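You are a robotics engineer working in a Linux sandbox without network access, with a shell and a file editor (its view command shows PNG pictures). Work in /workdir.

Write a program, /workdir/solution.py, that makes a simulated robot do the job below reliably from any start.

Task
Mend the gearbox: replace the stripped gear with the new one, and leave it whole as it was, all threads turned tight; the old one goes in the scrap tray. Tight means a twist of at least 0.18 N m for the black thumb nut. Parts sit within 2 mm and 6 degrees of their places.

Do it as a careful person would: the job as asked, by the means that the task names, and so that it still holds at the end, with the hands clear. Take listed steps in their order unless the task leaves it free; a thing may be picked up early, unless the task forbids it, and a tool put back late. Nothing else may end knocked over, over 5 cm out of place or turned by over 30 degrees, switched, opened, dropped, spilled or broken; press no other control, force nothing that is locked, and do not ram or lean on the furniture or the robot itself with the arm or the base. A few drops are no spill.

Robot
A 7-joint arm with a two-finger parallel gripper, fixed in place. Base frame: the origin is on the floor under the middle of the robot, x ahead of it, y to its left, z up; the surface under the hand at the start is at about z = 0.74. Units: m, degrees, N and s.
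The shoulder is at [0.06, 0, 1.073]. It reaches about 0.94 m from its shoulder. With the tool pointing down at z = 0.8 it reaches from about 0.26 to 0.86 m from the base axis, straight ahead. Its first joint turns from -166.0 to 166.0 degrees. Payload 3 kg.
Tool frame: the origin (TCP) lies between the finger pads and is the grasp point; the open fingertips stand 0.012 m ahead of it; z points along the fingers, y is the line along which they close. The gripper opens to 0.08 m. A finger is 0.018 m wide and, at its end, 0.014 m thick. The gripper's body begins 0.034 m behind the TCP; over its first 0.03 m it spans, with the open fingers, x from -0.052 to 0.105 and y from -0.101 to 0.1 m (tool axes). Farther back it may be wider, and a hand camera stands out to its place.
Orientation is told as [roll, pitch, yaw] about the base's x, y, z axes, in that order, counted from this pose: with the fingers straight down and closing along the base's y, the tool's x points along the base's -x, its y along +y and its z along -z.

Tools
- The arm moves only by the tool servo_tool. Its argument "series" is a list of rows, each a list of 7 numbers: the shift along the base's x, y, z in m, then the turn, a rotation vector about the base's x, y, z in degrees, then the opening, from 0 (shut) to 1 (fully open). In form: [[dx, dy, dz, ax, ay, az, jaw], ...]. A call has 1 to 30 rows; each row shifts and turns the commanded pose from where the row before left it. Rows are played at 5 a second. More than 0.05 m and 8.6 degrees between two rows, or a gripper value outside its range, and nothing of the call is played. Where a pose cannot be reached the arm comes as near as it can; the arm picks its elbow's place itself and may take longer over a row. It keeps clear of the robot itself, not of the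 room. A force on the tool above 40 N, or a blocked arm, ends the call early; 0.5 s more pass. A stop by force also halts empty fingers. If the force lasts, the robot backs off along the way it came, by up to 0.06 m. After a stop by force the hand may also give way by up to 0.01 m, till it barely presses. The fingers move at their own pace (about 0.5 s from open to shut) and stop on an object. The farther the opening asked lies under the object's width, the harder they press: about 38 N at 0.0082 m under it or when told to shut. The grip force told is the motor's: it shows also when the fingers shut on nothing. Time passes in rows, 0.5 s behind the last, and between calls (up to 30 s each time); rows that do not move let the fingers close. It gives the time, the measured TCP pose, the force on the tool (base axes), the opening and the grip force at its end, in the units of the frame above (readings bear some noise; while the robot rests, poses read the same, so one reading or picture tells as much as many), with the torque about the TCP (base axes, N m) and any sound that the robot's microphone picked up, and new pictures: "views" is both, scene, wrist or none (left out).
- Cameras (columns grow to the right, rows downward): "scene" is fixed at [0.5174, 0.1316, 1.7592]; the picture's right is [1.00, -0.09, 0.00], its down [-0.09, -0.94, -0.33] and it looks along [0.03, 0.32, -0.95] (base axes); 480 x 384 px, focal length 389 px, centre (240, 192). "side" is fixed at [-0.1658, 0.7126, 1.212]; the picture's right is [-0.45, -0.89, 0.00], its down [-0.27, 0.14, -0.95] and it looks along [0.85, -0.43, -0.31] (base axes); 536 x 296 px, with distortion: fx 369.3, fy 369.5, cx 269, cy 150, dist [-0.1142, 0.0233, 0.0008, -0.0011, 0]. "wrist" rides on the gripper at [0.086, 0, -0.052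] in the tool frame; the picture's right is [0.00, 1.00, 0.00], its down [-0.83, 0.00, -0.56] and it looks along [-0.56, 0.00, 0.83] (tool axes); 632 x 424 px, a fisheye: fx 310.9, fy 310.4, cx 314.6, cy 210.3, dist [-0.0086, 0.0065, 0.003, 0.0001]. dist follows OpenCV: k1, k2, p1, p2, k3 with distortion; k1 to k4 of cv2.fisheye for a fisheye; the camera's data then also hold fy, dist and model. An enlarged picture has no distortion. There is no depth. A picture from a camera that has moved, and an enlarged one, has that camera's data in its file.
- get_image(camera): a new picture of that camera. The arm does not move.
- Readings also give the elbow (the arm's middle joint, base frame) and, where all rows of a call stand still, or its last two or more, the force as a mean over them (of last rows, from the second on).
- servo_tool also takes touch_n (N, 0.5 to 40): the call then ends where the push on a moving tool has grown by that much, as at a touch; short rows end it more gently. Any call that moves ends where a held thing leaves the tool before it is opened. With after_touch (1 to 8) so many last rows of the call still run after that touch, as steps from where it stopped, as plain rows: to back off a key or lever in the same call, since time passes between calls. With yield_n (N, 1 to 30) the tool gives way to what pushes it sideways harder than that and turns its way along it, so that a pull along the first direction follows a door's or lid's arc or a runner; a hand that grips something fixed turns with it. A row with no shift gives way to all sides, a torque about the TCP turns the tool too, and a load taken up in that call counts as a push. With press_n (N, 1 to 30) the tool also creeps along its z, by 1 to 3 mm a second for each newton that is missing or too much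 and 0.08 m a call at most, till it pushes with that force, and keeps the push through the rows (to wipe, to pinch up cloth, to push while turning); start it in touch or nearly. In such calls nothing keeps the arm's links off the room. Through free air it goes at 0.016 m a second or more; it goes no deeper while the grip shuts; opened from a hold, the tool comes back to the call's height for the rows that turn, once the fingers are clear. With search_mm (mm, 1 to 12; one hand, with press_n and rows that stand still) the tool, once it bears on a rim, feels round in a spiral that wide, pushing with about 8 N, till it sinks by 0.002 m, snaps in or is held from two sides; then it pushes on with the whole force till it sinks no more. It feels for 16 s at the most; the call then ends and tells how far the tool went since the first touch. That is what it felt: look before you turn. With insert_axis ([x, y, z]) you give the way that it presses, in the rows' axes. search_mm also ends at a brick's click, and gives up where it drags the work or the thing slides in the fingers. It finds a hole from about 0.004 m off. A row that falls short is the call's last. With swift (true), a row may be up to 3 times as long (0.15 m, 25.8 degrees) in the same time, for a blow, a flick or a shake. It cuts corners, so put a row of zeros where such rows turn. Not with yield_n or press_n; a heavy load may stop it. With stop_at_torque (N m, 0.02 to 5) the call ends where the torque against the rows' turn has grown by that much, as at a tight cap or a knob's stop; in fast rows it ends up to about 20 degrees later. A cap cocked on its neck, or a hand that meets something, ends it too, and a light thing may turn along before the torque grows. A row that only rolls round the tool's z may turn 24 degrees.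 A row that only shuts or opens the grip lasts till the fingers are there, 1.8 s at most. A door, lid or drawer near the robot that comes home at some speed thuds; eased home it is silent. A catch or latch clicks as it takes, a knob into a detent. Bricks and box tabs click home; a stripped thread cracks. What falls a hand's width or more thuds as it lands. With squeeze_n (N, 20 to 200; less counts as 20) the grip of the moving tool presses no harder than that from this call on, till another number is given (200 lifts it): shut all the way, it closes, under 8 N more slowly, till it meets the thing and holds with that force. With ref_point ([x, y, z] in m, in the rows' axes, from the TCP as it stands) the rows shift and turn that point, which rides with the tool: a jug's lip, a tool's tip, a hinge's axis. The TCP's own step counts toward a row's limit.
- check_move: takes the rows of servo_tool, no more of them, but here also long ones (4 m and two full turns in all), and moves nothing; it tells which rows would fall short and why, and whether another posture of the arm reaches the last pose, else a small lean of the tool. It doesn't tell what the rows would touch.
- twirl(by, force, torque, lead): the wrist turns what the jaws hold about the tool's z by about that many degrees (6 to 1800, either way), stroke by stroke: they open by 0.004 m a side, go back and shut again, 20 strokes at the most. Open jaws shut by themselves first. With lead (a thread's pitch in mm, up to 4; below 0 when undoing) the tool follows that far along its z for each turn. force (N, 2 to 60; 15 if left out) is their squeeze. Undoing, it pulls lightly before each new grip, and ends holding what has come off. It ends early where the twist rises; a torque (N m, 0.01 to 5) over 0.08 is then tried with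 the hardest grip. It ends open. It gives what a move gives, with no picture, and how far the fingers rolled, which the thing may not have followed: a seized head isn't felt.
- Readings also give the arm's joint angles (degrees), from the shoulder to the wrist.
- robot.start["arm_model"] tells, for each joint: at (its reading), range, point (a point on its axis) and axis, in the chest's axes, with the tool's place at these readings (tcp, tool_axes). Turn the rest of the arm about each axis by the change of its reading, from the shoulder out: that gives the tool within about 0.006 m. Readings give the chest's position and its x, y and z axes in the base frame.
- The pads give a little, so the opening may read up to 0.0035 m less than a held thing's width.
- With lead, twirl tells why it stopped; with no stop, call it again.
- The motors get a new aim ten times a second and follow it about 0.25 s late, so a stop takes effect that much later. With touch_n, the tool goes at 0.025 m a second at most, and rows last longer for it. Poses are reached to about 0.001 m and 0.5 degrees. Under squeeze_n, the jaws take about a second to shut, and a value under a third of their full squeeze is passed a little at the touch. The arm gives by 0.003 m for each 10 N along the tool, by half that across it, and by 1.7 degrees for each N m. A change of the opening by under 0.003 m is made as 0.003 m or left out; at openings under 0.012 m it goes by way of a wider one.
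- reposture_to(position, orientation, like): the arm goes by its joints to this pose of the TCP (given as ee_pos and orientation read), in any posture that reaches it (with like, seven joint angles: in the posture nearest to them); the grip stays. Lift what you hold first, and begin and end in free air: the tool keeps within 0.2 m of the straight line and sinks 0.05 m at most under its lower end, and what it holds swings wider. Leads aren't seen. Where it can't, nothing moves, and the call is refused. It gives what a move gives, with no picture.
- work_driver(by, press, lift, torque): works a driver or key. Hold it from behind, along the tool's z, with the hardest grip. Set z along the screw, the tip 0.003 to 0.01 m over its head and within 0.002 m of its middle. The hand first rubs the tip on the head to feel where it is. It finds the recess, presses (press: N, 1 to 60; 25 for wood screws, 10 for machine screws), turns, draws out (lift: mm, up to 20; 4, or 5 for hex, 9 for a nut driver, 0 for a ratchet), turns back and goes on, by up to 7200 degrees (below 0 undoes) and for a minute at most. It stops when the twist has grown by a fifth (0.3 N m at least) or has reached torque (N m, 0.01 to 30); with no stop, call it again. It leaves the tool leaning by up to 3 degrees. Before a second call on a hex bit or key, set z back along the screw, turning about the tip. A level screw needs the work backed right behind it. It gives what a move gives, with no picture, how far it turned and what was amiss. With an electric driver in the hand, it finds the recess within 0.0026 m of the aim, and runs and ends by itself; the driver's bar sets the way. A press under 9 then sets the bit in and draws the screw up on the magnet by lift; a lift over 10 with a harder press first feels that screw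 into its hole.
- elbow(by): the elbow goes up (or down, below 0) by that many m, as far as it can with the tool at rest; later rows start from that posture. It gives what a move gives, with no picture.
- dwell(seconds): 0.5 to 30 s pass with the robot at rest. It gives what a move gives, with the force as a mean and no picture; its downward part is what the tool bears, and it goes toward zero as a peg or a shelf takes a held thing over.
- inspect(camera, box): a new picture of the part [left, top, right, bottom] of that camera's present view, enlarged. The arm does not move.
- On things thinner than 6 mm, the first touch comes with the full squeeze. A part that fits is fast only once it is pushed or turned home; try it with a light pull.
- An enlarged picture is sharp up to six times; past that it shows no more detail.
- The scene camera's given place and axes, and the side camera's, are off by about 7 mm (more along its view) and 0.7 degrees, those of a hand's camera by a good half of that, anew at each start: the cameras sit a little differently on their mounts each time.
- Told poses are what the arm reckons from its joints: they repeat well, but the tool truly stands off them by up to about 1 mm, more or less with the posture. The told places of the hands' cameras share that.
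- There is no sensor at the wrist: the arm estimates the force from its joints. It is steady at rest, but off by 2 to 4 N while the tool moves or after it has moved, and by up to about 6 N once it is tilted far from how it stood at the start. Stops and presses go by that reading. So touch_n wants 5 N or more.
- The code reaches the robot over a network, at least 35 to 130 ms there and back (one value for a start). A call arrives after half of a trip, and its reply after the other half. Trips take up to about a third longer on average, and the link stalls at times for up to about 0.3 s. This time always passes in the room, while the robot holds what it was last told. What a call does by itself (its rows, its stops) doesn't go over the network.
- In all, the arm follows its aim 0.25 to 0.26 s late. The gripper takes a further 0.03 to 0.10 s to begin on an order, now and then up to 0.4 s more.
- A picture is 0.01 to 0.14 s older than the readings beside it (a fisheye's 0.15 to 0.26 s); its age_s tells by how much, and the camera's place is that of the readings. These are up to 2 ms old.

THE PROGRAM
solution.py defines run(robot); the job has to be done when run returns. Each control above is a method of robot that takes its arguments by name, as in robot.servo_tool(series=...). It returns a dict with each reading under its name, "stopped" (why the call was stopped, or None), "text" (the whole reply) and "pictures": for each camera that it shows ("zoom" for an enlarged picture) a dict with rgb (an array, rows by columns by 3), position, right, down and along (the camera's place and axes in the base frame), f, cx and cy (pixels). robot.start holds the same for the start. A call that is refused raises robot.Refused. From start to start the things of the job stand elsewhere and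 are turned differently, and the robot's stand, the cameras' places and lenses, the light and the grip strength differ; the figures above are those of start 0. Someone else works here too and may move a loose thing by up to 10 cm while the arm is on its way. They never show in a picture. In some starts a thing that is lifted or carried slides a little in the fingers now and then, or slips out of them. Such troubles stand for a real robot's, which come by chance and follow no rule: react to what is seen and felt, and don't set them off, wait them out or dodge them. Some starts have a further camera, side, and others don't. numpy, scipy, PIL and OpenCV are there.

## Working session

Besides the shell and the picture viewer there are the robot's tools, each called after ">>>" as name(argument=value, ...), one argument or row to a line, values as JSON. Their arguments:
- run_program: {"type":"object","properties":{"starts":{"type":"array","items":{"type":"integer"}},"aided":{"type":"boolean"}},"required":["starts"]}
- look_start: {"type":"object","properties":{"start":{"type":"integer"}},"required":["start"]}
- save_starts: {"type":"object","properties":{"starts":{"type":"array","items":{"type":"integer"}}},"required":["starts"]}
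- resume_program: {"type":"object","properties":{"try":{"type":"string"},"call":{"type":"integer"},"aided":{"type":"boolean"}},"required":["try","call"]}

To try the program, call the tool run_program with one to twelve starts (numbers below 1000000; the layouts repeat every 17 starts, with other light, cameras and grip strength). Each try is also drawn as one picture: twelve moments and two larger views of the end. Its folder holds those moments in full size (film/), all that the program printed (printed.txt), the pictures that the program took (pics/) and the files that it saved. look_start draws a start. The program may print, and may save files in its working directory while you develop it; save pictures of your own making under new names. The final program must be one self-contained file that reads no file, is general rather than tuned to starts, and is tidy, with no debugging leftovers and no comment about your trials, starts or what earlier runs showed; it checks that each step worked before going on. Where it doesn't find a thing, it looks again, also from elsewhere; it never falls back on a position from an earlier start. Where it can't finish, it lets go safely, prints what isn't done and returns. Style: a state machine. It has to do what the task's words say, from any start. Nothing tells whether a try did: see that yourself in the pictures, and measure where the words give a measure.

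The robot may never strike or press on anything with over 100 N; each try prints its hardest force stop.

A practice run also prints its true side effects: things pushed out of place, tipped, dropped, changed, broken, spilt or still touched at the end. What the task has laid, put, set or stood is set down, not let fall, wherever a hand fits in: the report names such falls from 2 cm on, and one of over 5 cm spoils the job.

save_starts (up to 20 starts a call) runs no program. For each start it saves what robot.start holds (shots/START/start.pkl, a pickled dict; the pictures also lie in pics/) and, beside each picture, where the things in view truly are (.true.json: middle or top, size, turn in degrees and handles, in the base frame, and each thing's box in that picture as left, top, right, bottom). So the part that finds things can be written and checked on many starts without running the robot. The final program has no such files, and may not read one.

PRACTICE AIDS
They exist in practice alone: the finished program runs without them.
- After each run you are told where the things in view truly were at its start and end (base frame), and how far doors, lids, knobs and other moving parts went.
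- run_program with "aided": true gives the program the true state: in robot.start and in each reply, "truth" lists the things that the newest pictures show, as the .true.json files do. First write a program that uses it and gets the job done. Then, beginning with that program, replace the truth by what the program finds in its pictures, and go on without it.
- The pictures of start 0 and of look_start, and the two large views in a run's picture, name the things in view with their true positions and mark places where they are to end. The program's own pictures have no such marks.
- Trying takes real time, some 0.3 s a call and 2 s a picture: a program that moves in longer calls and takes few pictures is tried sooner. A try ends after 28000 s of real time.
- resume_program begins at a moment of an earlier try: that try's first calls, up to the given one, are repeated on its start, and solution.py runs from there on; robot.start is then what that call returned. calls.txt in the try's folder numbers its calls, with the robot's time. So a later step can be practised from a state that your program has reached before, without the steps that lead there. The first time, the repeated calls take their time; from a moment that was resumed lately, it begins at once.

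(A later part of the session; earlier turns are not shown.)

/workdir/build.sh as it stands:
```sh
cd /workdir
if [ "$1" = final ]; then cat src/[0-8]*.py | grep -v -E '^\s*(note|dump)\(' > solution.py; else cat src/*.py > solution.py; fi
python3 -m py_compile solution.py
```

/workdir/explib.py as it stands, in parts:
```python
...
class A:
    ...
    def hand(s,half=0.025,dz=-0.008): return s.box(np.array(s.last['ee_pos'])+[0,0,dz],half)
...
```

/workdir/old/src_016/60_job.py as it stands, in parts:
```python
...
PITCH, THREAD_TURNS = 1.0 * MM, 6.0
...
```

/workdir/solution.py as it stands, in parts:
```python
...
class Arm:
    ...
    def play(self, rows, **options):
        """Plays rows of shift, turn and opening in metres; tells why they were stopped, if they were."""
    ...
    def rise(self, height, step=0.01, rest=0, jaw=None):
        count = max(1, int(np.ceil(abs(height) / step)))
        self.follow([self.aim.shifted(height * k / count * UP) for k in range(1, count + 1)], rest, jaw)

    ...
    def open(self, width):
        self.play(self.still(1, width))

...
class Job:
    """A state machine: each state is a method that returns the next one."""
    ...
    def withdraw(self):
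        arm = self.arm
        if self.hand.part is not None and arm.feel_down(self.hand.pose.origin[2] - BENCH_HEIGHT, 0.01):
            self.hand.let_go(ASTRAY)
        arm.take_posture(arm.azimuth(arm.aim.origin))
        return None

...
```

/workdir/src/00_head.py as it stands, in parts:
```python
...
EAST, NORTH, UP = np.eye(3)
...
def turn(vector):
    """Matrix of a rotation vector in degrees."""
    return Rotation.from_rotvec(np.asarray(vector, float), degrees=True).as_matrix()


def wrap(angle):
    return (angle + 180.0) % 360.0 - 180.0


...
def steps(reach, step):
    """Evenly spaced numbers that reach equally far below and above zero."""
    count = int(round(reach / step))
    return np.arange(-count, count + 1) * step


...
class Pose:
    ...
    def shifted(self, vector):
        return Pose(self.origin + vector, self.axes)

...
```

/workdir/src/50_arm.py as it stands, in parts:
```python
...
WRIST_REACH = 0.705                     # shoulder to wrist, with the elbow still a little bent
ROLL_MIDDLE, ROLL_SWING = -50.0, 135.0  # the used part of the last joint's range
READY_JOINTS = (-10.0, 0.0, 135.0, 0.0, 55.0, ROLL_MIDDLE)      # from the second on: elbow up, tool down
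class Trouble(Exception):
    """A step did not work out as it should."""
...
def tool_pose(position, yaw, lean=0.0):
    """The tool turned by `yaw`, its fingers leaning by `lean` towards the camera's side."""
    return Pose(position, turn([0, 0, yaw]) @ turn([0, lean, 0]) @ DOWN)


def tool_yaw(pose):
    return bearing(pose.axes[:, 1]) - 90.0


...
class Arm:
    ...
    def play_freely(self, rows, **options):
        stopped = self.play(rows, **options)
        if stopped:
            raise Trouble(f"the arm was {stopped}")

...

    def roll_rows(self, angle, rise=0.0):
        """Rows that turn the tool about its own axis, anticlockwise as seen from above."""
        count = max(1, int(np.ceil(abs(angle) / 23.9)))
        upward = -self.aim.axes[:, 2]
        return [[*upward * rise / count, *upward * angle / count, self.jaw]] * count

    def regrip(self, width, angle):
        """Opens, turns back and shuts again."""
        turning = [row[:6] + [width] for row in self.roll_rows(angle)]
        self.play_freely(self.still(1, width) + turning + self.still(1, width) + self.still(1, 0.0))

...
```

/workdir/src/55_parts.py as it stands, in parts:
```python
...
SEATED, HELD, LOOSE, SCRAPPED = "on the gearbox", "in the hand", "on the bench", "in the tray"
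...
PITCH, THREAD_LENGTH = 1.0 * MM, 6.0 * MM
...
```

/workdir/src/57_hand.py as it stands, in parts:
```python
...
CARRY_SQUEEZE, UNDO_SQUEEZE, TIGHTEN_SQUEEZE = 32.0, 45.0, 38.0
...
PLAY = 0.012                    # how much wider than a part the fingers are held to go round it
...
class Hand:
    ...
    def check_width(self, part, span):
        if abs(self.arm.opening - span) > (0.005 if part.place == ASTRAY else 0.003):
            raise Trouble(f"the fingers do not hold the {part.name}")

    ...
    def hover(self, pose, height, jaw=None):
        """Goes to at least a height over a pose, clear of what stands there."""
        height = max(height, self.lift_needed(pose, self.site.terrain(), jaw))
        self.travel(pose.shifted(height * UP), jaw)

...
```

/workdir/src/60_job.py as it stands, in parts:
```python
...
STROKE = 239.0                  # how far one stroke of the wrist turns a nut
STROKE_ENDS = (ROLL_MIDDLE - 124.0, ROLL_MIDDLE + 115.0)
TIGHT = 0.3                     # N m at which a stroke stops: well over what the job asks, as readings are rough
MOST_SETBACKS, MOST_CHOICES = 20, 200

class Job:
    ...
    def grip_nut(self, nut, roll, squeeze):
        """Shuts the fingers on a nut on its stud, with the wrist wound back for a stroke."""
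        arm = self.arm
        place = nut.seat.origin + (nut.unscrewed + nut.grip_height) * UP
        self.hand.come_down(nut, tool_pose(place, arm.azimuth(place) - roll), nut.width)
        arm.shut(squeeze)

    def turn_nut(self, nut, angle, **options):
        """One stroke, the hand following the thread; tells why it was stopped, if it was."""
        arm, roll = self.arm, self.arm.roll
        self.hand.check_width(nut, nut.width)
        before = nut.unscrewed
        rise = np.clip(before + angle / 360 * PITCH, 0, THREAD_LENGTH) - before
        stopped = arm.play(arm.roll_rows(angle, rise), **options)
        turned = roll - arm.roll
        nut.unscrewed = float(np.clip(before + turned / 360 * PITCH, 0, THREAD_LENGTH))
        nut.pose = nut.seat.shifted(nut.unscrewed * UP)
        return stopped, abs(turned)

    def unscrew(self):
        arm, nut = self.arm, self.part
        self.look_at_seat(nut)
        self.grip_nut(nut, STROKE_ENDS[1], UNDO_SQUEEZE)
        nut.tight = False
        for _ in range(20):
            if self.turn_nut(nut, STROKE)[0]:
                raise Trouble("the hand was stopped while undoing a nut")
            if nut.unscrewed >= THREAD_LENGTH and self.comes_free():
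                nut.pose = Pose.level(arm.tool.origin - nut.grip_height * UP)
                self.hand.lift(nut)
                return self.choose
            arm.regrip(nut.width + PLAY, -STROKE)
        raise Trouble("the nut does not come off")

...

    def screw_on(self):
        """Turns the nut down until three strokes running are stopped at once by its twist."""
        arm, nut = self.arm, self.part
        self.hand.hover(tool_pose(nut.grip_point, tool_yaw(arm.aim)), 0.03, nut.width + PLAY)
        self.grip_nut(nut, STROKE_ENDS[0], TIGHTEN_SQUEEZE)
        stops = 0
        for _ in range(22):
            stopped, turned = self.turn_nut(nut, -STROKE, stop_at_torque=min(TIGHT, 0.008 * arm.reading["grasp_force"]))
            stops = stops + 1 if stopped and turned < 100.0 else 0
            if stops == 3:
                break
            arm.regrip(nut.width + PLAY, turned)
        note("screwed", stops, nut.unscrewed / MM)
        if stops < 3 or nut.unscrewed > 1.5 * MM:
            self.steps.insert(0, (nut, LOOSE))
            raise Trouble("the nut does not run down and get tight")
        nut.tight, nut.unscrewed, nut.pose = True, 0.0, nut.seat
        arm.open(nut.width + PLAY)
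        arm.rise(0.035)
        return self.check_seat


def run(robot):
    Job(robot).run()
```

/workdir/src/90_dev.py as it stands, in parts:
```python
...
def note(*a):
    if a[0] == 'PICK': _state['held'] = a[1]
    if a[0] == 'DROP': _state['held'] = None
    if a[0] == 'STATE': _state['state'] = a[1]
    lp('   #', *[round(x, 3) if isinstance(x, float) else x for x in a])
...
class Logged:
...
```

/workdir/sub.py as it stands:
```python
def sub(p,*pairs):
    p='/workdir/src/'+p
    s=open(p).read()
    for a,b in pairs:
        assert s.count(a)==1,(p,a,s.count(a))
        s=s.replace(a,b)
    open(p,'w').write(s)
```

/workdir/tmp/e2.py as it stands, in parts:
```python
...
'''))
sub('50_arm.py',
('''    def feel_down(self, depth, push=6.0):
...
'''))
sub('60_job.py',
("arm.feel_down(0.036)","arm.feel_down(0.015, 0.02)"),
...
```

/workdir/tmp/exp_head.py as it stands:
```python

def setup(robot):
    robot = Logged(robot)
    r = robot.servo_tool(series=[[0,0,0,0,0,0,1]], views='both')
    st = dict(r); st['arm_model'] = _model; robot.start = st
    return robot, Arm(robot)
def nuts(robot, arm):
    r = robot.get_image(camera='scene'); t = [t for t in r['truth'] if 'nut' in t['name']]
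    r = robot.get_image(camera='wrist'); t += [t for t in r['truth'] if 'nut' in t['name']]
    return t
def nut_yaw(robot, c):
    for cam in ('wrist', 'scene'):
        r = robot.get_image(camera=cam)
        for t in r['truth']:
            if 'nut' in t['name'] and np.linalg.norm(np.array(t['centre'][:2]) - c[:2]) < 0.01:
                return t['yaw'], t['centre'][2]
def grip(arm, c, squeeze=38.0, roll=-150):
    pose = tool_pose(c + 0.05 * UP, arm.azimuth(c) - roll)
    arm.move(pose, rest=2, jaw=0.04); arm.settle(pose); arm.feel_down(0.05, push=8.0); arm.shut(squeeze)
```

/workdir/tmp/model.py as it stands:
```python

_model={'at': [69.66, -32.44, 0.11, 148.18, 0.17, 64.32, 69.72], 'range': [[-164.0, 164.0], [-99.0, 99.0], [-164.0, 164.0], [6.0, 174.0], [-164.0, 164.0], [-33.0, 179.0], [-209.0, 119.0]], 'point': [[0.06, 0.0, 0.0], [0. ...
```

>>> resume_program(
  try="026_start1003",
  call=356,
  aided=true,
)

```text
start 1003: the program ran to its end; ended at 990 s after 98 calls; force stops 0; side effects: none; picture: runs/029_start1003/film.png
truly, at the start (base frame, m): new gear middle [0.765, 0.503, 0.75], turned -29.0 degrees; double gear middle [0.635, 0.483, 0.774], turned -45.0 degrees; input pinion middle [0.611, 0.507, 0.774], turned -45.0 degrees; gearbox top plate middle [0.638, 0.479, 0.794], turned -45.0 degrees; black thumb nut middle [0.59, 0.527, 0.805], turned -45.0 degrees; black thumb nut middle [0.686, 0.431, 0.805], turned -45.0 degrees; stripped gear middle [0.659, 0.458, 0.77], turned -45.0 degrees; scrap tray top [0.818, 0.398, 0.744], turned -45.0 degrees
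truly, at the end (base frame, m): new gear middle [0.66, 0.458, 0.77], turned -145.0 degrees; double gear middle [0.635, 0.483, 0.774], turned -36.0 degrees; input pinion middle [0.611, 0.507, 0.774], turned -45.0 degrees; gearbox top plate middle [0.639, 0.479, 0.794], turned -45.0 degrees; black thumb nut middle [0.59, 0.527, 0.805], turned 116.0 degrees; black thumb nut middle [0.686, 0.431, 0.805], turned 108.0 degrees; stripped gear middle [0.816, 0.397, 0.754], turned -133.0 degrees; scrap tray top [0.819, 0.398, 0.744], turned -45.0 degrees; scrap tray middle [0.819, 0.398, 0.751], turned -45.0 degrees; gearbox leaflet middle [0.921, 0.575, 0.873], turned -40.0 degrees; canopy hoop middle [0.618, 0.719, 0.763], turned -45.0 degrees; canopy hoop middle [0.587, 0.75, 0.763], turned -45.0 degrees; mudguard middle [0.412, 0.698, 0.756], turned -45.0 degrees; long side board middle [0.376, 0.655, 0.761], turned -45.0 degrees; mudguard middle [0.453, 0.739, 0.756], turned -45.0 degrees; long side board middle [0.345, 0.624, 0.761], turned -45.0 degrees
st 21.1 | Mz -0.07 | nut (97.0, 0.805)
fast {'stop_at_torque': 0.248} | stop stopped in row 3:  | wrist 20.8 | Mz -0.16 | nut (96.0, 0.805)
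fast {'stop_at_torque': 0.248} | stop stopped in row 3:  | wrist 17.6 | Mz -0.1 | nut (96.0, 0.805)
fast {'stop_at_torque': 0.248} | stop stopped in row 2:  | wrist 6.4 | Mz -0.07 | nut (102.0, 0.805)
fast {'stop_at_torque': 0.248} | stop stopped in row 2:  | wrist 11.3 | Mz -0.13 | nut (97.0, 0.805)
fast {'stop_at_torque': 0.248} | stop stopped in row 2:  | wrist 18.5 | Mz -0.1 | nut (96.0, 0.805)
regrip | stop None | wrist 0.0 | Mz -0.11 | nut (96.0, 0.805)
slow -60 at 4 {} | stop None | wrist 60.0 | Mz 0.32 | nut (96.0, 0.805)
regrip | stop None | wrist 0.0 | Mz 0.14 | nut (96.0, 0.805)
slow -60 at 12 {} | stop None | wrist 60.0 | Mz 0.3 | nut (95.0, 0.805)
regrip | stop None | wrist 0.0 | Mz -0.03 | nut (95.0, 0.805)
slow -30 at 1 {} | stop None | wrist 30.0 | Mz 0.37 | nut (94.0, 0.805)
regrip | stop None | wrist 0.0 | Mz 0.0 | nut (94.0, 0.805)
slow -15 at 0.5 {'stop_at_torque': 0.2} | stop stopped in row 2:  | wrist -0.1 | Mz -0.18 | nut (94.0, 0.805)
slow -15 at 0.5 {'stop_at_torque': 0.2} | stop stopped in row 8:  | wrist 2.7 | Mz 0.14 | nut (94.0, 0.805)
slow -15 at 0.5 {'stop_at_torque': 0.2} | stop stopped in row 4:  | wrist 0.5 | Mz 0.13 | nut (94.0, 0.805)
slow 40 at 2 {} | stop None | wrist -40.0 | Mz -0.24 | nut (112.0, 0.805)
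slow -15 at 0.5 {'stop_at_torque': 0.2} | stop stopped in row 5:  | wrist 1.3 | Mz -0.01 | nut (112.0, 0.805)
slow -15 at 0.5 {'stop_at_torque': 0.2} | stop stopped in row 13: | wrist 5.0 | Mz 0.26 | nut (109.0, 0.805)
slow -15 at 0.5 {'stop_at_torque': 0.2} | stop stopped in row 3:  | wrist 0.4 | Mz 0.07 | nut (109.0, 0.805)
slow -15 at 0.5 {'stop_at_torque': 0.2} | stop stopped in row 3:  | wrist 0.3 | Mz -0.02 | nut (109.0, 0.805)
slow -15 at 0.5 {'stop_at_torque': 0.2} | stop stopped in row 3:  | wrist 0.3 | Mz -0.21 | nut (109.0, 0.805)
slow -15 at 0.5 {'stop_at_torque': 0.2} | stop stopped in row 3:  | wrist 0.2 | Mz -0.35 | nut (108.0, 0.805)
slow -15 at 0.5 {'stop_at_torque': 0.2} | stop stopped in row 3:  | wrist 0.3 | Mz -0.4 | nut (108.0, 0.805)
slow -15 at 0.5 {'stop_at_torque': 0.2} | stop stopped in row 3:  | wrist 0.3 | Mz -0.27 | nut (108.0, 0.805)
slow -15 at 0.5 {'stop_at_torque': 0.2} | stop stopped in row 4:  | wrist 0.4 | Mz -0.12 | nut (108.0, 0.805)
slow -15 at 0.5 {'stop_at_torque': 0.2} | stop stopped in row 3:  | wrist -0.1 | Mz 0.11 | nut (108.0, 0.805)
```

```bash
cd /workdir; head -12 runs/029_start1003/printed.txt; grep -v get_i runs/029_start1003/log.txt | cut -c1-170 | sed -n 1,30p
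```

```text
begin | stop None | wrist 0.0 | Mz 0.12 | nut (126.0, 0.805)
slow -60 at 4 {} | stop None | wrist 60.0 | Mz 0.32 | nut (99.0, 0.805)
regrip | stop None | wrist 0.0 | Mz 0.02 | nut (99.0, 0.805)
fast {'stop_at_torque': 0.248} | stop stopped in row 3:  | wrist 21.1 | Mz -0.07 | nut (97.0, 0.805)
fast {'stop_at_torque': 0.248} | stop stopped in row 3:  | wrist 20.8 | Mz -0.16 | nut (96.0, 0.805)
fast {'stop_at_torque': 0.248} | stop stopped in row 3:  | wrist 17.6 | Mz -0.1 | nut (96.0, 0.805)
fast {'stop_at_torque': 0.248} | stop stopped in row 2:  | wrist 6.4 | Mz -0.07 | nut (102.0, 0.805)
fast {'stop_at_torque': 0.248} | stop stopped in row 2:  | wrist 11.3 | Mz -0.13 | nut (97.0, 0.805)
fast {'stop_at_torque': 0.248} | stop stopped in row 2:  | wrist 18.5 | Mz -0.1 | nut (96.0, 0.805)
regrip | stop None | wrist 0.0 | Mz -0.11 | nut (96.0, 0.805)
slow -60 at 4 {} | stop None | wrist 60.0 | Mz 0.32 | nut (96.0, 0.805)
regrip | stop None | wrist 0.0 | Mz 0.14 | nut (96.0, 0.805)
1 servo {'n': 1} 879.0 [0.398, 0.335, 1.0386] [-0.2, -0.1, 94.6] F [-0.67, 1.13, -0.25] Mz 0.0 w 0.0796 0.2 j 43 1 -50 e1.40 
2 servo {'n': 14} 882.4 [0.6859, 0.4303, 0.8624] [0.1, -0.1, -175.3] F [-1.69, 1.82, 1.08] Mz 0.08 w 0.0398 0.1 j 30 6 -147 e1.20 
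3 servo {'n': 2} 883.4 [0.6862, 0.4317, 0.8626] [0.1, -0.1, -175.3] F [-1.7, 1.0, -0.4] Mz 0.12 w 0.0398 0.2 j 30 6 -147 e1.20 
4 servo {'n': 2} 884.4 [0.6862, 0.4316, 0.8626] [0.1, -0.1, -175.3] F [-1.6, 1.1, -0.3] Mz 0.12 w 0.0398 0.0 j 30 6 -147 e1.20 
5 servo {'touch_n': 8.0, 'n': 23} 889.6 [0.6856, 0.4312, 0.8128] [0.0, 0.4, -175.3] F [-2.0, 3.1, 1.5] Mz 0.19 w 0.0398 0.0 j 30 6 -147 e1.17 
6 servo {'squeeze_n': 38.0, 'n': 1} 890.6 [0.6858, 0.4304, 0.8129] [0.2, 0.3, -175.3] F [-2.12, 1.64, 1.5] Mz 0.12 w 0.0254 30.9 j 30 6 -147 e1.17 
8 servo {'n': 15} 894.2 [0.6852, 0.4319, 0.8127] [0.3, 0.2, 125.1] F [0.0, 1.0, 1.0] Mz 0.32 w 0.0254 30.9 j 37 -4 -92 e1.17 
10 servo {'n': 6} 896.9 [0.6858, 0.4303, 0.8124] [0.5, 0.3, -175.3] F [-1.18, 0.09, -0.23] Mz 0.02 w 0.025 31.0 j 31 5 -147 e1.17 
12 servo {'stop_at_torque': 0.248, 'n': 9} 898.1 [0.6853, 0.4306, 0.8123] [0.1, 0.1, 163.3] F [-1.3, -0.3, -0.7] Mz -0.07 w 0.025 30.5 j 32 2 -127 e1.17 stopped in row 3:
14 servo {'n': 4} 900.3 [0.6859, 0.4302, 0.8121] [0.2, 0.0, -175.0] F [-0.5, 1.5, 1.23] Mz -0.1 w 0.025 30.8 j 30 6 -147 e1.17 
15 servo {'stop_at_torque': 0.248, 'n': 9} 901.4 [0.6856, 0.4305, 0.8121] [0.0, -0.1, 163.6] F [-2.0, -0.1, 0.5] Mz -0.16 w 0.025 30.8 j 32 2 -128 e1.17 stopped in row 3:
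17 servo {'n': 4} 903.6 [0.6855, 0.4302, 0.8118] [0.2, 0.0, -175.4] F [-0.61, 1.46, 0.85] Mz -0.15 w 0.025 30.9 j 30 6 -146 e1.17 
18 servo {'stop_at_torque': 0.248, 'n': 9} 904.6 [0.6853, 0.4305, 0.8118] [0.1, -0.2, 166.8] F [-1.0, 0.2, -0.7] Mz -0.1 w 0.025 30.1 j 31 4 -130 e1.17 stopped in row 3: 
20 servo {'n': 4} 906.5 [0.685, 0.4302, 0.8117] [0.1, -0.2, -175.1] F [-1.84, 0.93, -0.56] Mz 0.15 w 0.0254 30.8 j 29 8 -146 e1.17 
21 servo {'stop_at_torque': 0.248, 'n': 9} 907.5 [0.6849, 0.4303, 0.8117] [0.1, -0.2, 178.0] F [-1.9, 0.5, -0.8] Mz -0.07 w 0.0246 31.4 j 29 7 -139 e1.17 stopped in row 2
23 servo {'n': 4} 909.5 [0.685, 0.4302, 0.8119] [0.1, -0.1, -175.4] F [-0.38, 0.86, -0.94] Mz -0.18 w 0.025 31.3 j 28 8 -145 e1.17 
24 servo {'stop_at_torque': 0.248, 'n': 9} 910.5 [0.6845, 0.4305, 0.8119] [0.0, -0.1, 173.1] F [-0.8, 0.7, 0.2] Mz -0.13 w 0.0246 31.0 j 29 7 -134 e1.17 stopped in row 2:
26 servo {'n': 4} 912.7 [0.6849, 0.4301, 0.812] [0.0, -0.1, -175.0] F [-0.8, 1.48, 0.0] Mz 0.06 w 0.025 31.0 j 27 10 -145 e1.17 
27 servo {'stop_at_torque': 0.248, 'n': 9} 913.7 [0.6849, 0.4306, 0.812] [0.0, -0.2, 165.9] F [-1.7, 0.3, 0.6] Mz -0.1 w 0.025 30.9 j 29 7 -127 e1.17 stopped in row 2: th
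29 servo {'n': 4} 915.9 [0.6844, 0.4301, 0.8118] [0.1, -0.1, -175.2] F [-1.18, 0.4, 0.32] Mz -0.11 w 0.0254 30.9 j 27 11 -145 e1.17 
31 servo {'n': 15} 919.5 [0.6847, 0.4324, 0.812] [-0.2, 0.1, 124.9] F [0.3, 4.4, -2.3] Mz 0.32 w 0.0254 30.9 j 33 1 -89 e1.18 
33 servo {'n': 6} 923.0 [0.6845, 0.4302, 0.8122] [0.0, -0.2, -175.1] F [-1.13, 1.61, 0.65] Mz 0.14 w 0.0254 30.9 j 25 13 -144 e1.17 
35 servo {'n': 5} 924.7 [0.6843, 0.4333, 0.8123] [-0.1, 0.0, 125.0] F [0.9, 7.6, 0.9] Mz 0.3 w 0.0254 30.7 j 33 2 -89 e1.17 
37 servo {'n': 6} 927.6 [0.6845, 0.4302, 0.8124] [0.1, 0.1, -175.1] F [0.47, 0.83, -0.14] Mz -0.03 w 0.0254 31.3 j 25 13 -144 e1.17 
39 servo {'n': 30} 934.3 [0.6841, 0.4315, 0.8123] [0.0, 0.1, 155.0] F [0.2, 5.6, -0.2] Mz 0.37 w 0.0254 31.0 j 29 8 -116 e1.17 
41 servo {'n': 5} 936.6 [0.6846, 0.4304, 0.8124] [0.1, 0.2, -175.2] F [-1.63, 1.99, 0.18] Mz 0.0 w 0.0254 30.7 j 26 12 -144 e1.17 
43 servo {'stop_at_torque': 0.2, 'n': 30} 937.6 [0.6847, 0.4304, 0.8124] [0.2, 0.2, -175.5] F [-1.4, 1.4, -0.2] Mz -0.18 w 0.0254 30.9 j 26 12 -144 e1.17 stopped in row 2
45 servo {'n': 1} 938.7 [0.6846, 0.4304, 0.8123] [0.2, 0.2, -175.5] F [-1.36, 2.26, -0.17] Mz -0.15 w 0.0371 0.0 j 26 12 -144 e1.17 
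46 servo {'squeeze_n': 38.0, 'n': 1} 939.7 [0.6847, 0.4304, 0.8123] [0.2, 0.2, -175.5] F [-1.47, 2.4, 0.05] Mz -0.16 w 0.0254 31.1 j 26 12 -144 e1.17 
47 servo {'stop_at_torque': 0.2, 'n': 30} 942.2 [0.6845, 0.4304, 0.8123] [0.1, 0.2, -178.2] F [-1.1, 2.7, 0.3] Mz 0.14 w 0.025 31.2 j 26 11 -141 e1.17 stopped in row 8: t
```

```bash
cd /workdir
cat > tmp/exp2.py <<'E'
def run(robot):
    robot, arm = setup(robot)
    c = np.array([0.686, 0.431, 0.8125])
    grip(arm, c, roll=-120)
    def turn_(angle, per, **o):
        n = int(round(abs(angle) / per))
        return arm.play([[0, 0, 0, 0, 0, np.sign(angle) * per, arm.jaw]] * n, **o)
    M = lambda: arm.reading['moment'][2]
    Y = lambda: arm.reading['orientation'][2]
    turn_(-60, 4); arm.open(0.037); turn_(60, 8)
    for per in (2, 8):
        res = {0: [], 1: []}
        for k in range(6):
            for shut in (0, 1):
                if shut: arm.shut(38.0)
                turn_(-32, per); a, ya = M(), Y()
                arm.open(0.037); b, yb = M(), Y()
                turn_(32, 8)
                res[shut].append((a, b, round(yb - ya, 1)))
        for s in res: print('per', per, 'shut', s, res[s], np.mean(res[s], 0).round(2))
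    print(nut_yaw(robot, c))
    for T in (0.15, 0.25, 0.35, 0.45, 0.55, 0.65):
        out = {0: [], 1: []}
        for k in range(4):
            for shut in (0, 1):
                r0 = arm.roll
                turn_(-6, 3)
                if shut: arm.shut(38.0)
                s = turn_(-16, 2, stop_at_torque=T)
                out[shut].append(int(s.split()[3][:-1]) if s else 0)
                arm.open(0.037); turn_(arm.roll - r0, max(abs(arm.roll - r0) / 3, 0.1))
        print(T, out)
    print(nut_yaw(robot, c))
    arm.open(0.06); arm.rise(0.06)
E
sh build.sh; cat tmp/exp_head.py tmp/exp2.py tmp/model.py >> solution.py; python3 -m py_compile solution.py
```

```text
(no output)
```

>>> resume_program(
  try="026_start1003",
  call=356,
  aided=true,
)

```text
start 1003: the program ran to its end; ended at 1305 s after 311 calls; force stops 0; side effects: none; picture: runs/030_start1003/film.png
truly, at the start (base frame, m): new gear middle [0.765, 0.503, 0.75], turned -29.0 degrees; double gear middle [0.635, 0.483, 0.774], turned -45.0 degrees; input pinion middle [0.611, 0.507, 0.774], turned -45.0 degrees; gearbox top plate middle [0.638, 0.479, 0.794], turned -45.0 degrees; black thumb nut middle [0.59, 0.527, 0.805], turned -45.0 degrees; black thumb nut middle [0.686, 0.431, 0.805], turned -45.0 degrees; stripped gear middle [0.659, 0.458, 0.77], turned -45.0 degrees; scrap tray top [0.818, 0.398, 0.744], turned -45.0 degrees
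truly, at the end (base frame, m): new gear middle [0.66, 0.458, 0.77], turned -145.0 degrees; double gear middle [0.635, 0.483, 0.774], turned -36.0 degrees; input pinion middle [0.611, 0.507, 0.774], turned -45.0 degrees; gearbox top plate middle [0.639, 0.479, 0.794], turned -45.0 degrees; black thumb nut middle [0.59, 0.527, 0.805], turned 116.0 degrees; black thumb nut middle [0.686, 0.431, 0.805], turned 89.0 degrees; stripped gear middle [0.816, 0.397, 0.754], turned -133.0 degrees; scrap tray top [0.819, 0.398, 0.744], turned -45.0 degrees; scrap tray middle [0.819, 0.398, 0.751], turned -45.0 degrees; gearbox leaflet middle [0.921, 0.575, 0.873], turned -40.0 degrees; canopy hoop middle [0.618, 0.719, 0.763], turned -45.0 degrees; canopy hoop middle [0.587, 0.75, 0.763], turned -45.0 degrees; mudguard middle [0.412, 0.698, 0.756], turned -45.0 degrees; long side board middle [0.376, 0.655, 0.761], turned -45.0 degrees; mudguard middle [0.453, 0.739, 0.756], turned -45.0 degrees; long side board middle [0.345, 0.624, 0.761], turned -45.0 degrees
per 2 shut 0 [(0.04, 0.03, 0.0), (0.08, 0.07, 0.1), (0.1, 0.07, 0.0), (-0.05, -0.05, 0.1), (-0.04, -0.04, 0.1), (0.1, 0.11, 0.1)] [0.04 0.03 0.07]
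per 2 shut 1 [(0.09, -0.07, -0.6), (0.29, -0.05, -0.6), (0.24, 0.01, -0.5), (0.42, 0.11, -0.6), (0.35, 0.07, -0.5), (0.11, -0.18, -0.5)] [ 0.25 -0.02 -0.55]
per 8 shut 0 [(-0.11, -0.09, 0.2), (-0.04, -0.02, 0.2), (-0.07, -0.15, 0.2), (0.03, 0.08, 0.1), (-0.01, -0.03, 0.0), (0.11, 0.08, 0.1)] [-0.02 -0.02  0.13]
per 8 shut 1 [(0.15, -0.05, -0.5), (0.27, 0.11, -1.0), (0.34, -0.03, -0.6), (0.49, 0.18, -0.8), (0.21, -0.01, -0.6), (0.16, -0.13, -0.6)] [ 0.27  0.01 -0.68]
(92.0, 0.805)
0.15 {0: [5, 2, 7, 0], 1: [2, 2, 2, 2]}
0.25 {0: [0, 0, 0, 0], 1: [2, 2, 2, 2]}
0.35 {0: [0, 0, 0, 0], 1: [6, 0, 0, 3]}
0.45 {0: [0, 0, 0, 0], 1: [5, 0, 0, 0]}
0.55 {0: [0, 0, 0, 0], 1: [0, 0, 0, 0]}
0.65 {0: [0, 0, 0, 0], 1: [0, 0, 0, 0]}
(89.0, 0.805)
```

```bash
cd /workdir; cp -r src old/src_030; python3 - <<'E'
from sub import sub
sub('50_arm.py',
('''ROLL_MIDDLE, ROLL_SWING =''', '''WRIST_GIVE = 1.7                        # degrees for each N m
ROLL_MIDDLE, ROLL_SWING ='''),
('''    def roll_rows(self, angle, rise=0.0):
        """Rows that turn the tool about its own axis, anticlockwise as seen from above."""
        count = max(1, int(np.ceil(abs(angle) / 23.9)))
''', '''    def release_twist(self, width):
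        """Opens; the drop in torque and the spring of the wrist tell the clockwise twist that the fingers held."""
        moment, yaw = self.reading["moment"][2], tool_yaw(self.tool)
        self.open(width)
        note("twist", moment - self.reading["moment"][2], wrap(yaw - tool_yaw(self.tool)) / WRIST_GIVE)
        return (moment - self.reading["moment"][2] + wrap(yaw - tool_yaw(self.tool)) / WRIST_GIVE) / 2

    def roll_rows(self, angle, rise=0.0, step=23.9):
        """Rows that turn the tool about its own axis, anticlockwise as seen from above."""
        count = max(1, int(np.ceil(abs(angle) / step)))
'''))
s = open('src/60_job.py').read()
old_turn = s[s.index('    def turn_nut('):s.index('    def unscrew(')]
old_screw = s[s.index('    def screw_on('):s.index('\n\ndef run(robot)')]
sub('60_job.py',
('''TIGHT = 0.3                     # N m at which a stroke stops: well over what the job asks, as readings are rough
''', '''LAST_STROKE = 72.0              # the short, slow one that tightens
TIGHT = 0.2                     # N m, a little over what the job asks
'''),
(old_turn, '''    def turn_nut(self, nut, angle, **pace):
        """One stroke, the hand following the thread."""
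        self.hand.check_width(nut, nut.width)
        unscrewed = float(np.clip(nut.unscrewed + angle / 360 * PITCH, 0, THREAD_LENGTH))
        self.arm.play_freely(self.arm.roll_rows(angle, unscrewed - nut.unscrewed, **pace))
        nut.unscrewed, nut.pose = unscrewed, nut.seat.shifted(unscrewed * UP)

'''),
('''            if self.turn_nut(nut, STROKE)[0]:
                raise Trouble("the hand was stopped while undoing a nut")
''', '''            self.turn_nut(nut, STROKE)
'''),
(old_screw, '''    def screw_on(self):
        """Runs a nut down its thread, all but the last part of a turn."""
        arm, nut = self.arm, self.part
        self.hand.hover(tool_pose(nut.grip_point, tool_yaw(arm.aim)), 0.03, nut.width + PLAY)
        self.grip_nut(nut, STROKE_ENDS[0], TIGHTEN_SQUEEZE)
        for stroke in range(int(nut.unscrewed / PITCH * 360 / STROKE)):
            if stroke:
                arm.regrip(nut.width + PLAY, STROKE)
            self.turn_nut(nut, -STROKE)
        return self.tighten

    def tighten(self):
        """Turns a nut until the fingers slide round it, twice running, with the twist that the job asks."""
        arm, nut, twists = self.arm, self.part, [0.0]
        while min(twists[-2:]) < TIGHT:
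            if len(twists) > 20:
                self.steps.insert(0, (nut, LOOSE))
                raise Trouble("the nut does not get tight")
            arm.regrip(nut.width + PLAY, arm.roll - ROLL_MIDDLE + LAST_STROKE)
            self.turn_nut(nut, -LAST_STROKE, step=6.0)
            twists.append(arm.release_twist(nut.width + PLAY))
        print(f"The {nut.name} is tight: {twists[-1]:.2f} N m.")
        nut.tight, nut.unscrewed, nut.pose = True, 0.0, nut.seat
        arm.rise(0.035)
        return self.check_seat
'''))
E
sh build.sh; cat src/57_hand.py | sed -n 1,125p; grep -n "call\|screw" runs/026_start1003/calls.txt | head -3; sed -n 264,272p runs/026_start1003/calls.txt | cut -c1-150;  sed -n 460,470p runs/026_start1003/log.txt | cut -c1-150
```

```text
# ---------------------------------------------------------------------------------- handling parts

CARRY_SQUEEZE, UNDO_SQUEEZE, TIGHTEN_SQUEEZE = 32.0, 45.0, 38.0
CARRY_HEIGHT = 0.035            # over the bare bench: above any loose part, wherever it may have got to
PLAY = 0.012                    # how much wider than a part the fingers are held to go round it
VIEW_GAP = 0.032                # and how much wider to keep them out of its picture
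LEANS = steps(45.0, 3.0)
RESTING_LEANS = np.arange(-27.0, 58.0, 3.0)
MOST_TILT = 10.0                # of a part in the fingers that is to be fitted


def off_centre(grip):
    """Grips a little beside or short of one, for tight places, each with a cost."""
    for shift in np.array(list(product((0, -6, 6), (0, -4, 4), (0, -3, -6, -9)))):
        yield Pose(grip(shift * MM), grip.axes), 0.1 * float(shift @ shift)


class Hand:
    """Takes, carries and leaves parts, and plans the poses for that."""

    def __init__(self, arm, site):
        self.arm, self.site = arm, site
        self.part = self.held = None    # the carried part, and its pose in the tool's frame
        self.span = 0.0                 # its width between the fingers
        self.proper = False             # whether it is held in the way that it is fitted
        self.misses = []                # grips that have failed since a part was last lifted
        self.drags = 0                  # and how often it has been dragged since

    @property
    def pose(self):
        return self.arm.tool @ self.held

    @property
    def tilt(self):
        return 180.0 - self.held.tilt

    @property
    def work_yaw(self):
        """The tool's yaw along the gearbox."""
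        box = self.site.box
        return nearer_way(box.yaw, self.arm.azimuth(box.origin) - ROLL_MIDDLE)

    # taking and leaving

    def check_width(self, part, span):
        if abs(self.arm.opening - span) > (0.005 if part.place == ASTRAY else 0.003):
            raise Trouble(f"the fingers do not hold the {part.name}")

    def check_hold(self):
        self.check_width(self.part, self.span)

    def come_down(self, part, grip, span):
        """Brings the open fingers down round a part, from where they hover over it."""
        arm = self.arm
        above = Pose([*grip.origin[:2], arm.aim.origin[2]], grip.axes)
        arm.move(above, rest=2, jaw=span + PLAY)
        arm.settle(above, 0.8 * MM)
        if arm.feel_down(arm.tool.origin[2] - grip.origin[2], push=8.0):
            if arm.tool.origin[2] > grip.origin[2] + (0.006 if part.place == ASTRAY else 0.003):
                raise Trouble(f"the fingers met something over the {part.name}")
            arm.rise(1.0 * MM)

    def take(self, part, grip, span):
        self.come_down(part, grip, span)
        self.arm.shut(CARRY_SQUEEZE)
        self.check_width(part, span)
        self.lift(part)

    def lift(self, part):
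        """Raises the part between the shut fingers, which have squared it up, clear of what it stands on."""
        arm = self.arm
        seen = arm.tool.inverse() @ part.pose
        axis, side = unit(seen.axes[:, 2] * [1, 0, 1]), np.copysign(1.0, seen.axes[1, 1]) * NORTH
        by_faces = abs(seen.axes[1, 2]) > 0.7
        axes = seen.axes if by_faces else np.column_stack([np.cross(side, axis), side, axis])
        self.held = Pose(seen(part.centre) * [1, 0, 1] - axes @ part.centre, axes)
        self.part, self.span, self.proper = part, arm.opening, part.place != ASTRAY
        self.misses, self.drags = [], 0
        rise = self.site.box.origin[2] + part.pin_top * MM + 0.006 - part.pose.origin[2]
        if part.place != SEATED:
            rise = self.site.terrain(without=part).lift_needed(part.pose(part.hull), 0.02)
        part.place = HELD
        note("PICK", part.name)
        arm.rise(max(rise, 0.003), step=0.006)
        self.check_hold()

    def should_drag(self, part, grip, span):
        """Whether a part lies low, and in a place that is too tight for a grip."""
        crowding = self.site.terrain(without=part).crowding(grip(finger_points(span + PLAY)))
        lies_low = self.site.bench.local(part.pose(part.hull))[:, 2].min() < 0.016
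        return lies_low and self.drags < 2 + len(self.misses) // 2 and crowding > (1.0 if self.misses else 15.0)

    def drag(self, part):
        """Draws a part towards the open bench, with the shut fingertips pressed on its top."""
        arm, terrain, hull = self.arm, self.site.terrain(without=part), part.pose(part.hull)
        self.drags += 1
        ahead = np.reshape([0.01, 0.02, 0.03, 0.05, 0.08], (-1, 1, 1))
        way = max(map(heading, range(0, 360, 30)),
                  key=lambda way: np.minimum(terrain.room_at(hull + ahead * way), 0.04).mean())
        top = np.append(part.middle[:2], hull[:, 2].max())
        poses = [tool_pose(top, yaw, lean) @ Pose(-FINGERTIP * UP) for yaw, lean in product(arm.yaws_at(top), LEANS)]
        pose, _ = self.roomiest([(pose, -PLAY, 0.0) for pose in poses], terrain)
        self.hover(pose, 0.015, jaw=0.0)
        if arm.feel_down(arm.tool.origin[2] - pose.origin[2], top[2] - part.middle[2]):
            arm.rise(-2.0 * MM)
            arm.play([[*0.003 * way, 0, 0, 0, 0]] * 13, touch_n=15.0)
        note("drag", way, arm.force)
        arm.rise(0.03)

    def release(self, place):
        """Notes that the carried part is no longer in the hand."""
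        self.part.place, self.part.pose = place, self.pose
        self.part = self.held = None
        note("DROP")

    def let_go(self, place):
        self.release(place)
        self.arm.open(self.span + PLAY)
        self.arm.rise(0.035)

    # going places

    def route(self, goal, terrain):
264 649.0 s servo_tool
265 649.1 s inspect
266 652.0 s servo_tool
267 654.9 s servo_tool
268 658.3 s servo_tool
269 659.3 s servo_tool
270 661.9 s servo_tool
271 665.7 s servo_tool
272 667.8 s servo_tool
265 inspect {'camera': 'wrist', 'box': [258, 200, 364, 306]}
   # look right thumb nut [ 0.4427 -0.0753  0.1032] [0.6869 0.4306 0.804 ] 0.874
   @ dump 31 look
   # seat check True [ 0.4427 -0.0753  0.1032]
   # STATE choose right thumb nut
   # STATE screw_on right thumb nut
266 servo {'n': 5} 652.0 [0.6865, 0.4302, 0.8483] [0.0, -0.2, 134.9] F [-0.69, 0.95, 0.67] Mz 0.02 w 0.0374 0.2 j 38 -5 -103 e1.19 
267 servo {'n': 12} 654.9 [0.6864, 0.4306, 0.8481] [-0.2, 0.1, -151.6] F [-1.55, 0.77, 0.04] Mz 0.02 w 0.0374 0.0 j 30 6 -171 e1.19 
268 servo {'touch_n': 8.0, 'n': 14} 658.3 [0.6863, 0.4304, 0.8185] [-0.2, 0.1, -151.6] F [-0.6, 1.3, -0.7] Mz 0.15 w 0.0374 0.1 j 30 6 -170 e1.18 
269 servo {'squeeze_n': 38.0, 'n': 1} 659.3 [0.6864, 0.4302, 0.8185] [-0.2, 0.1, -151.6] F [-0.45, 1.0, -0.6] Mz 0.17 w 0.0254 31.0 j 30 6 -170 e1.18 
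270 servo {'stop_at_torque': 0.248, 'n': 10} 661.9 [0.6863, 0.4301, 0.818] [-0.2, 0.0, -30.7] F [0.0, 1.8, -0.2] Mz 0.07 w 0.0254 30.6 j 55 -32 50 e1.
```

```bash
cd /workdir; for d in runs/02[67]_start*; do echo -n "$d $(grep "squeeze_n': 45" $d/log.txt | head -1 | sed 's/.* w //' | cut -d' ' -f2); "; done; echo; head -30 src/90_dev.py; cat > tmp/verify.py <<'E'

def run(robot):
    robot = Logged(robot)
    job = Job(robot); job.run()
    if job.steps: return
    arm = job.arm
    def yaw_of(c):
        for cam in ('wrist', 'scene'):
            for t in robot.get_image(camera=cam).get('truth') or []:
                if 'nut' in t['name'] and np.linalg.norm(np.array(t['centre'][:2]) - c[:2]) < 0.01:
                    return t['yaw']
    for nut in job.site.nuts:
        job.hand.hover(tool_pose(nut.grip_point, tool_yaw(arm.aim)), 0.03, nut.width + PLAY)
        before = yaw_of(nut.seat.origin)
        job.grip_nut(nut, -100.0, 20.0)
        g = arm.reading['grasp_force']
        job.turn_nut(nut, -36.0, step=6.0)
        twist = arm.release_twist(nut.width + PLAY)
        arm.rise(0.035)
        print('VERIFY', nut.name, 'grip', g, 'twist %.2f' % twist, 'yaw', before, '->', yaw_of(nut.seat.origin))
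    job.withdraw()
E
sh build.sh; cat tmp/verify.py >> solution.py; python3 -m py_compile solution.py
```

```text
runs/026_start1000 40.8; runs/026_start1001 38.0; runs/026_start1002 42.9; runs/026_start1003 30.8; runs/026_start1004 32.2; runs/026_start1005 34.6; runs/026_start1006 38.9; runs/026_start1007 39.9; runs/026_start1008 40.5; runs/026_start1009 33.5; runs/026_start1010 35.1; runs/026_start1011 33.7; runs/027_start1011 33.8; runs/027_start1012 43.9; runs/027_start1013 37.0; runs/027_start1014 31.4; runs/027_start1015 34.9; runs/027_start1016 43.1; runs/027_start1017 42.4; runs/027_start1018 34.0; runs/027_start1019 37.8; runs/027_start1020 34.5; runs/027_start1021 38.0; runs/027_start1028 40.0; 

# ---- development only
import pickle as _pickle, time as _time
np.set_printoptions(suppress=True, linewidth=200, precision=4)
_log = open('log.txt' if '__file__' in globals() and __file__.endswith('solution.py') else '/dev/null', 'w', buffering=1)
def lp(*a): print(*a, file=_log)
_state = dict(held=None, drops=0)
INJECT, MOST_DROPS, SEED, ONLY = 0.0, 4, 1, ()
def note(*a):
    if a[0] == 'PICK': _state['held'] = a[1]
    if a[0] == 'DROP': _state['held'] = None
    if a[0] == 'STATE': _state['state'] = a[1]
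    lp('   #', *[round(x, 3) if isinstance(x, float) else x for x in a])
_truth = [None]
class Logged:
    def __init__(s, r):
        s._r = r; s.start = r.start; s.Refused = r.Refused; s.n = 0; s.opening = 0.08; s.rng = np.random.default_rng(int(abs(sum(r.start['joint angles'])) * 1000) + SEED)
    def __getattr__(s, name):
        def f(**k):
            slip = False
            if INJECT and name == 'servo_tool' and _state['held'] and (not ONLY or _state['held'] in ONLY) and 'touch_n' not in k and _state['drops'] < MOST_DROPS:
                rows = np.array(k['series']); moving = np.flatnonzero(np.linalg.norm(rows[:, :3], axis=1) > 0.003)
                hit = moving[s.rng.random(len(moving)) < INJECT]
                if len(hit):
                    slip = True; _state['drops'] += 1
                    rows = rows[:min(hit[0] + 2, 29)]; rows[min(hit[0], len(rows) - 1):, 6] = min(1.0, s.opening / 0.08 + 0.3)
                    k = dict(k, series=rows.tolist())
            try:
                r = getattr(s._r, name)(**k)
                if slip:
```

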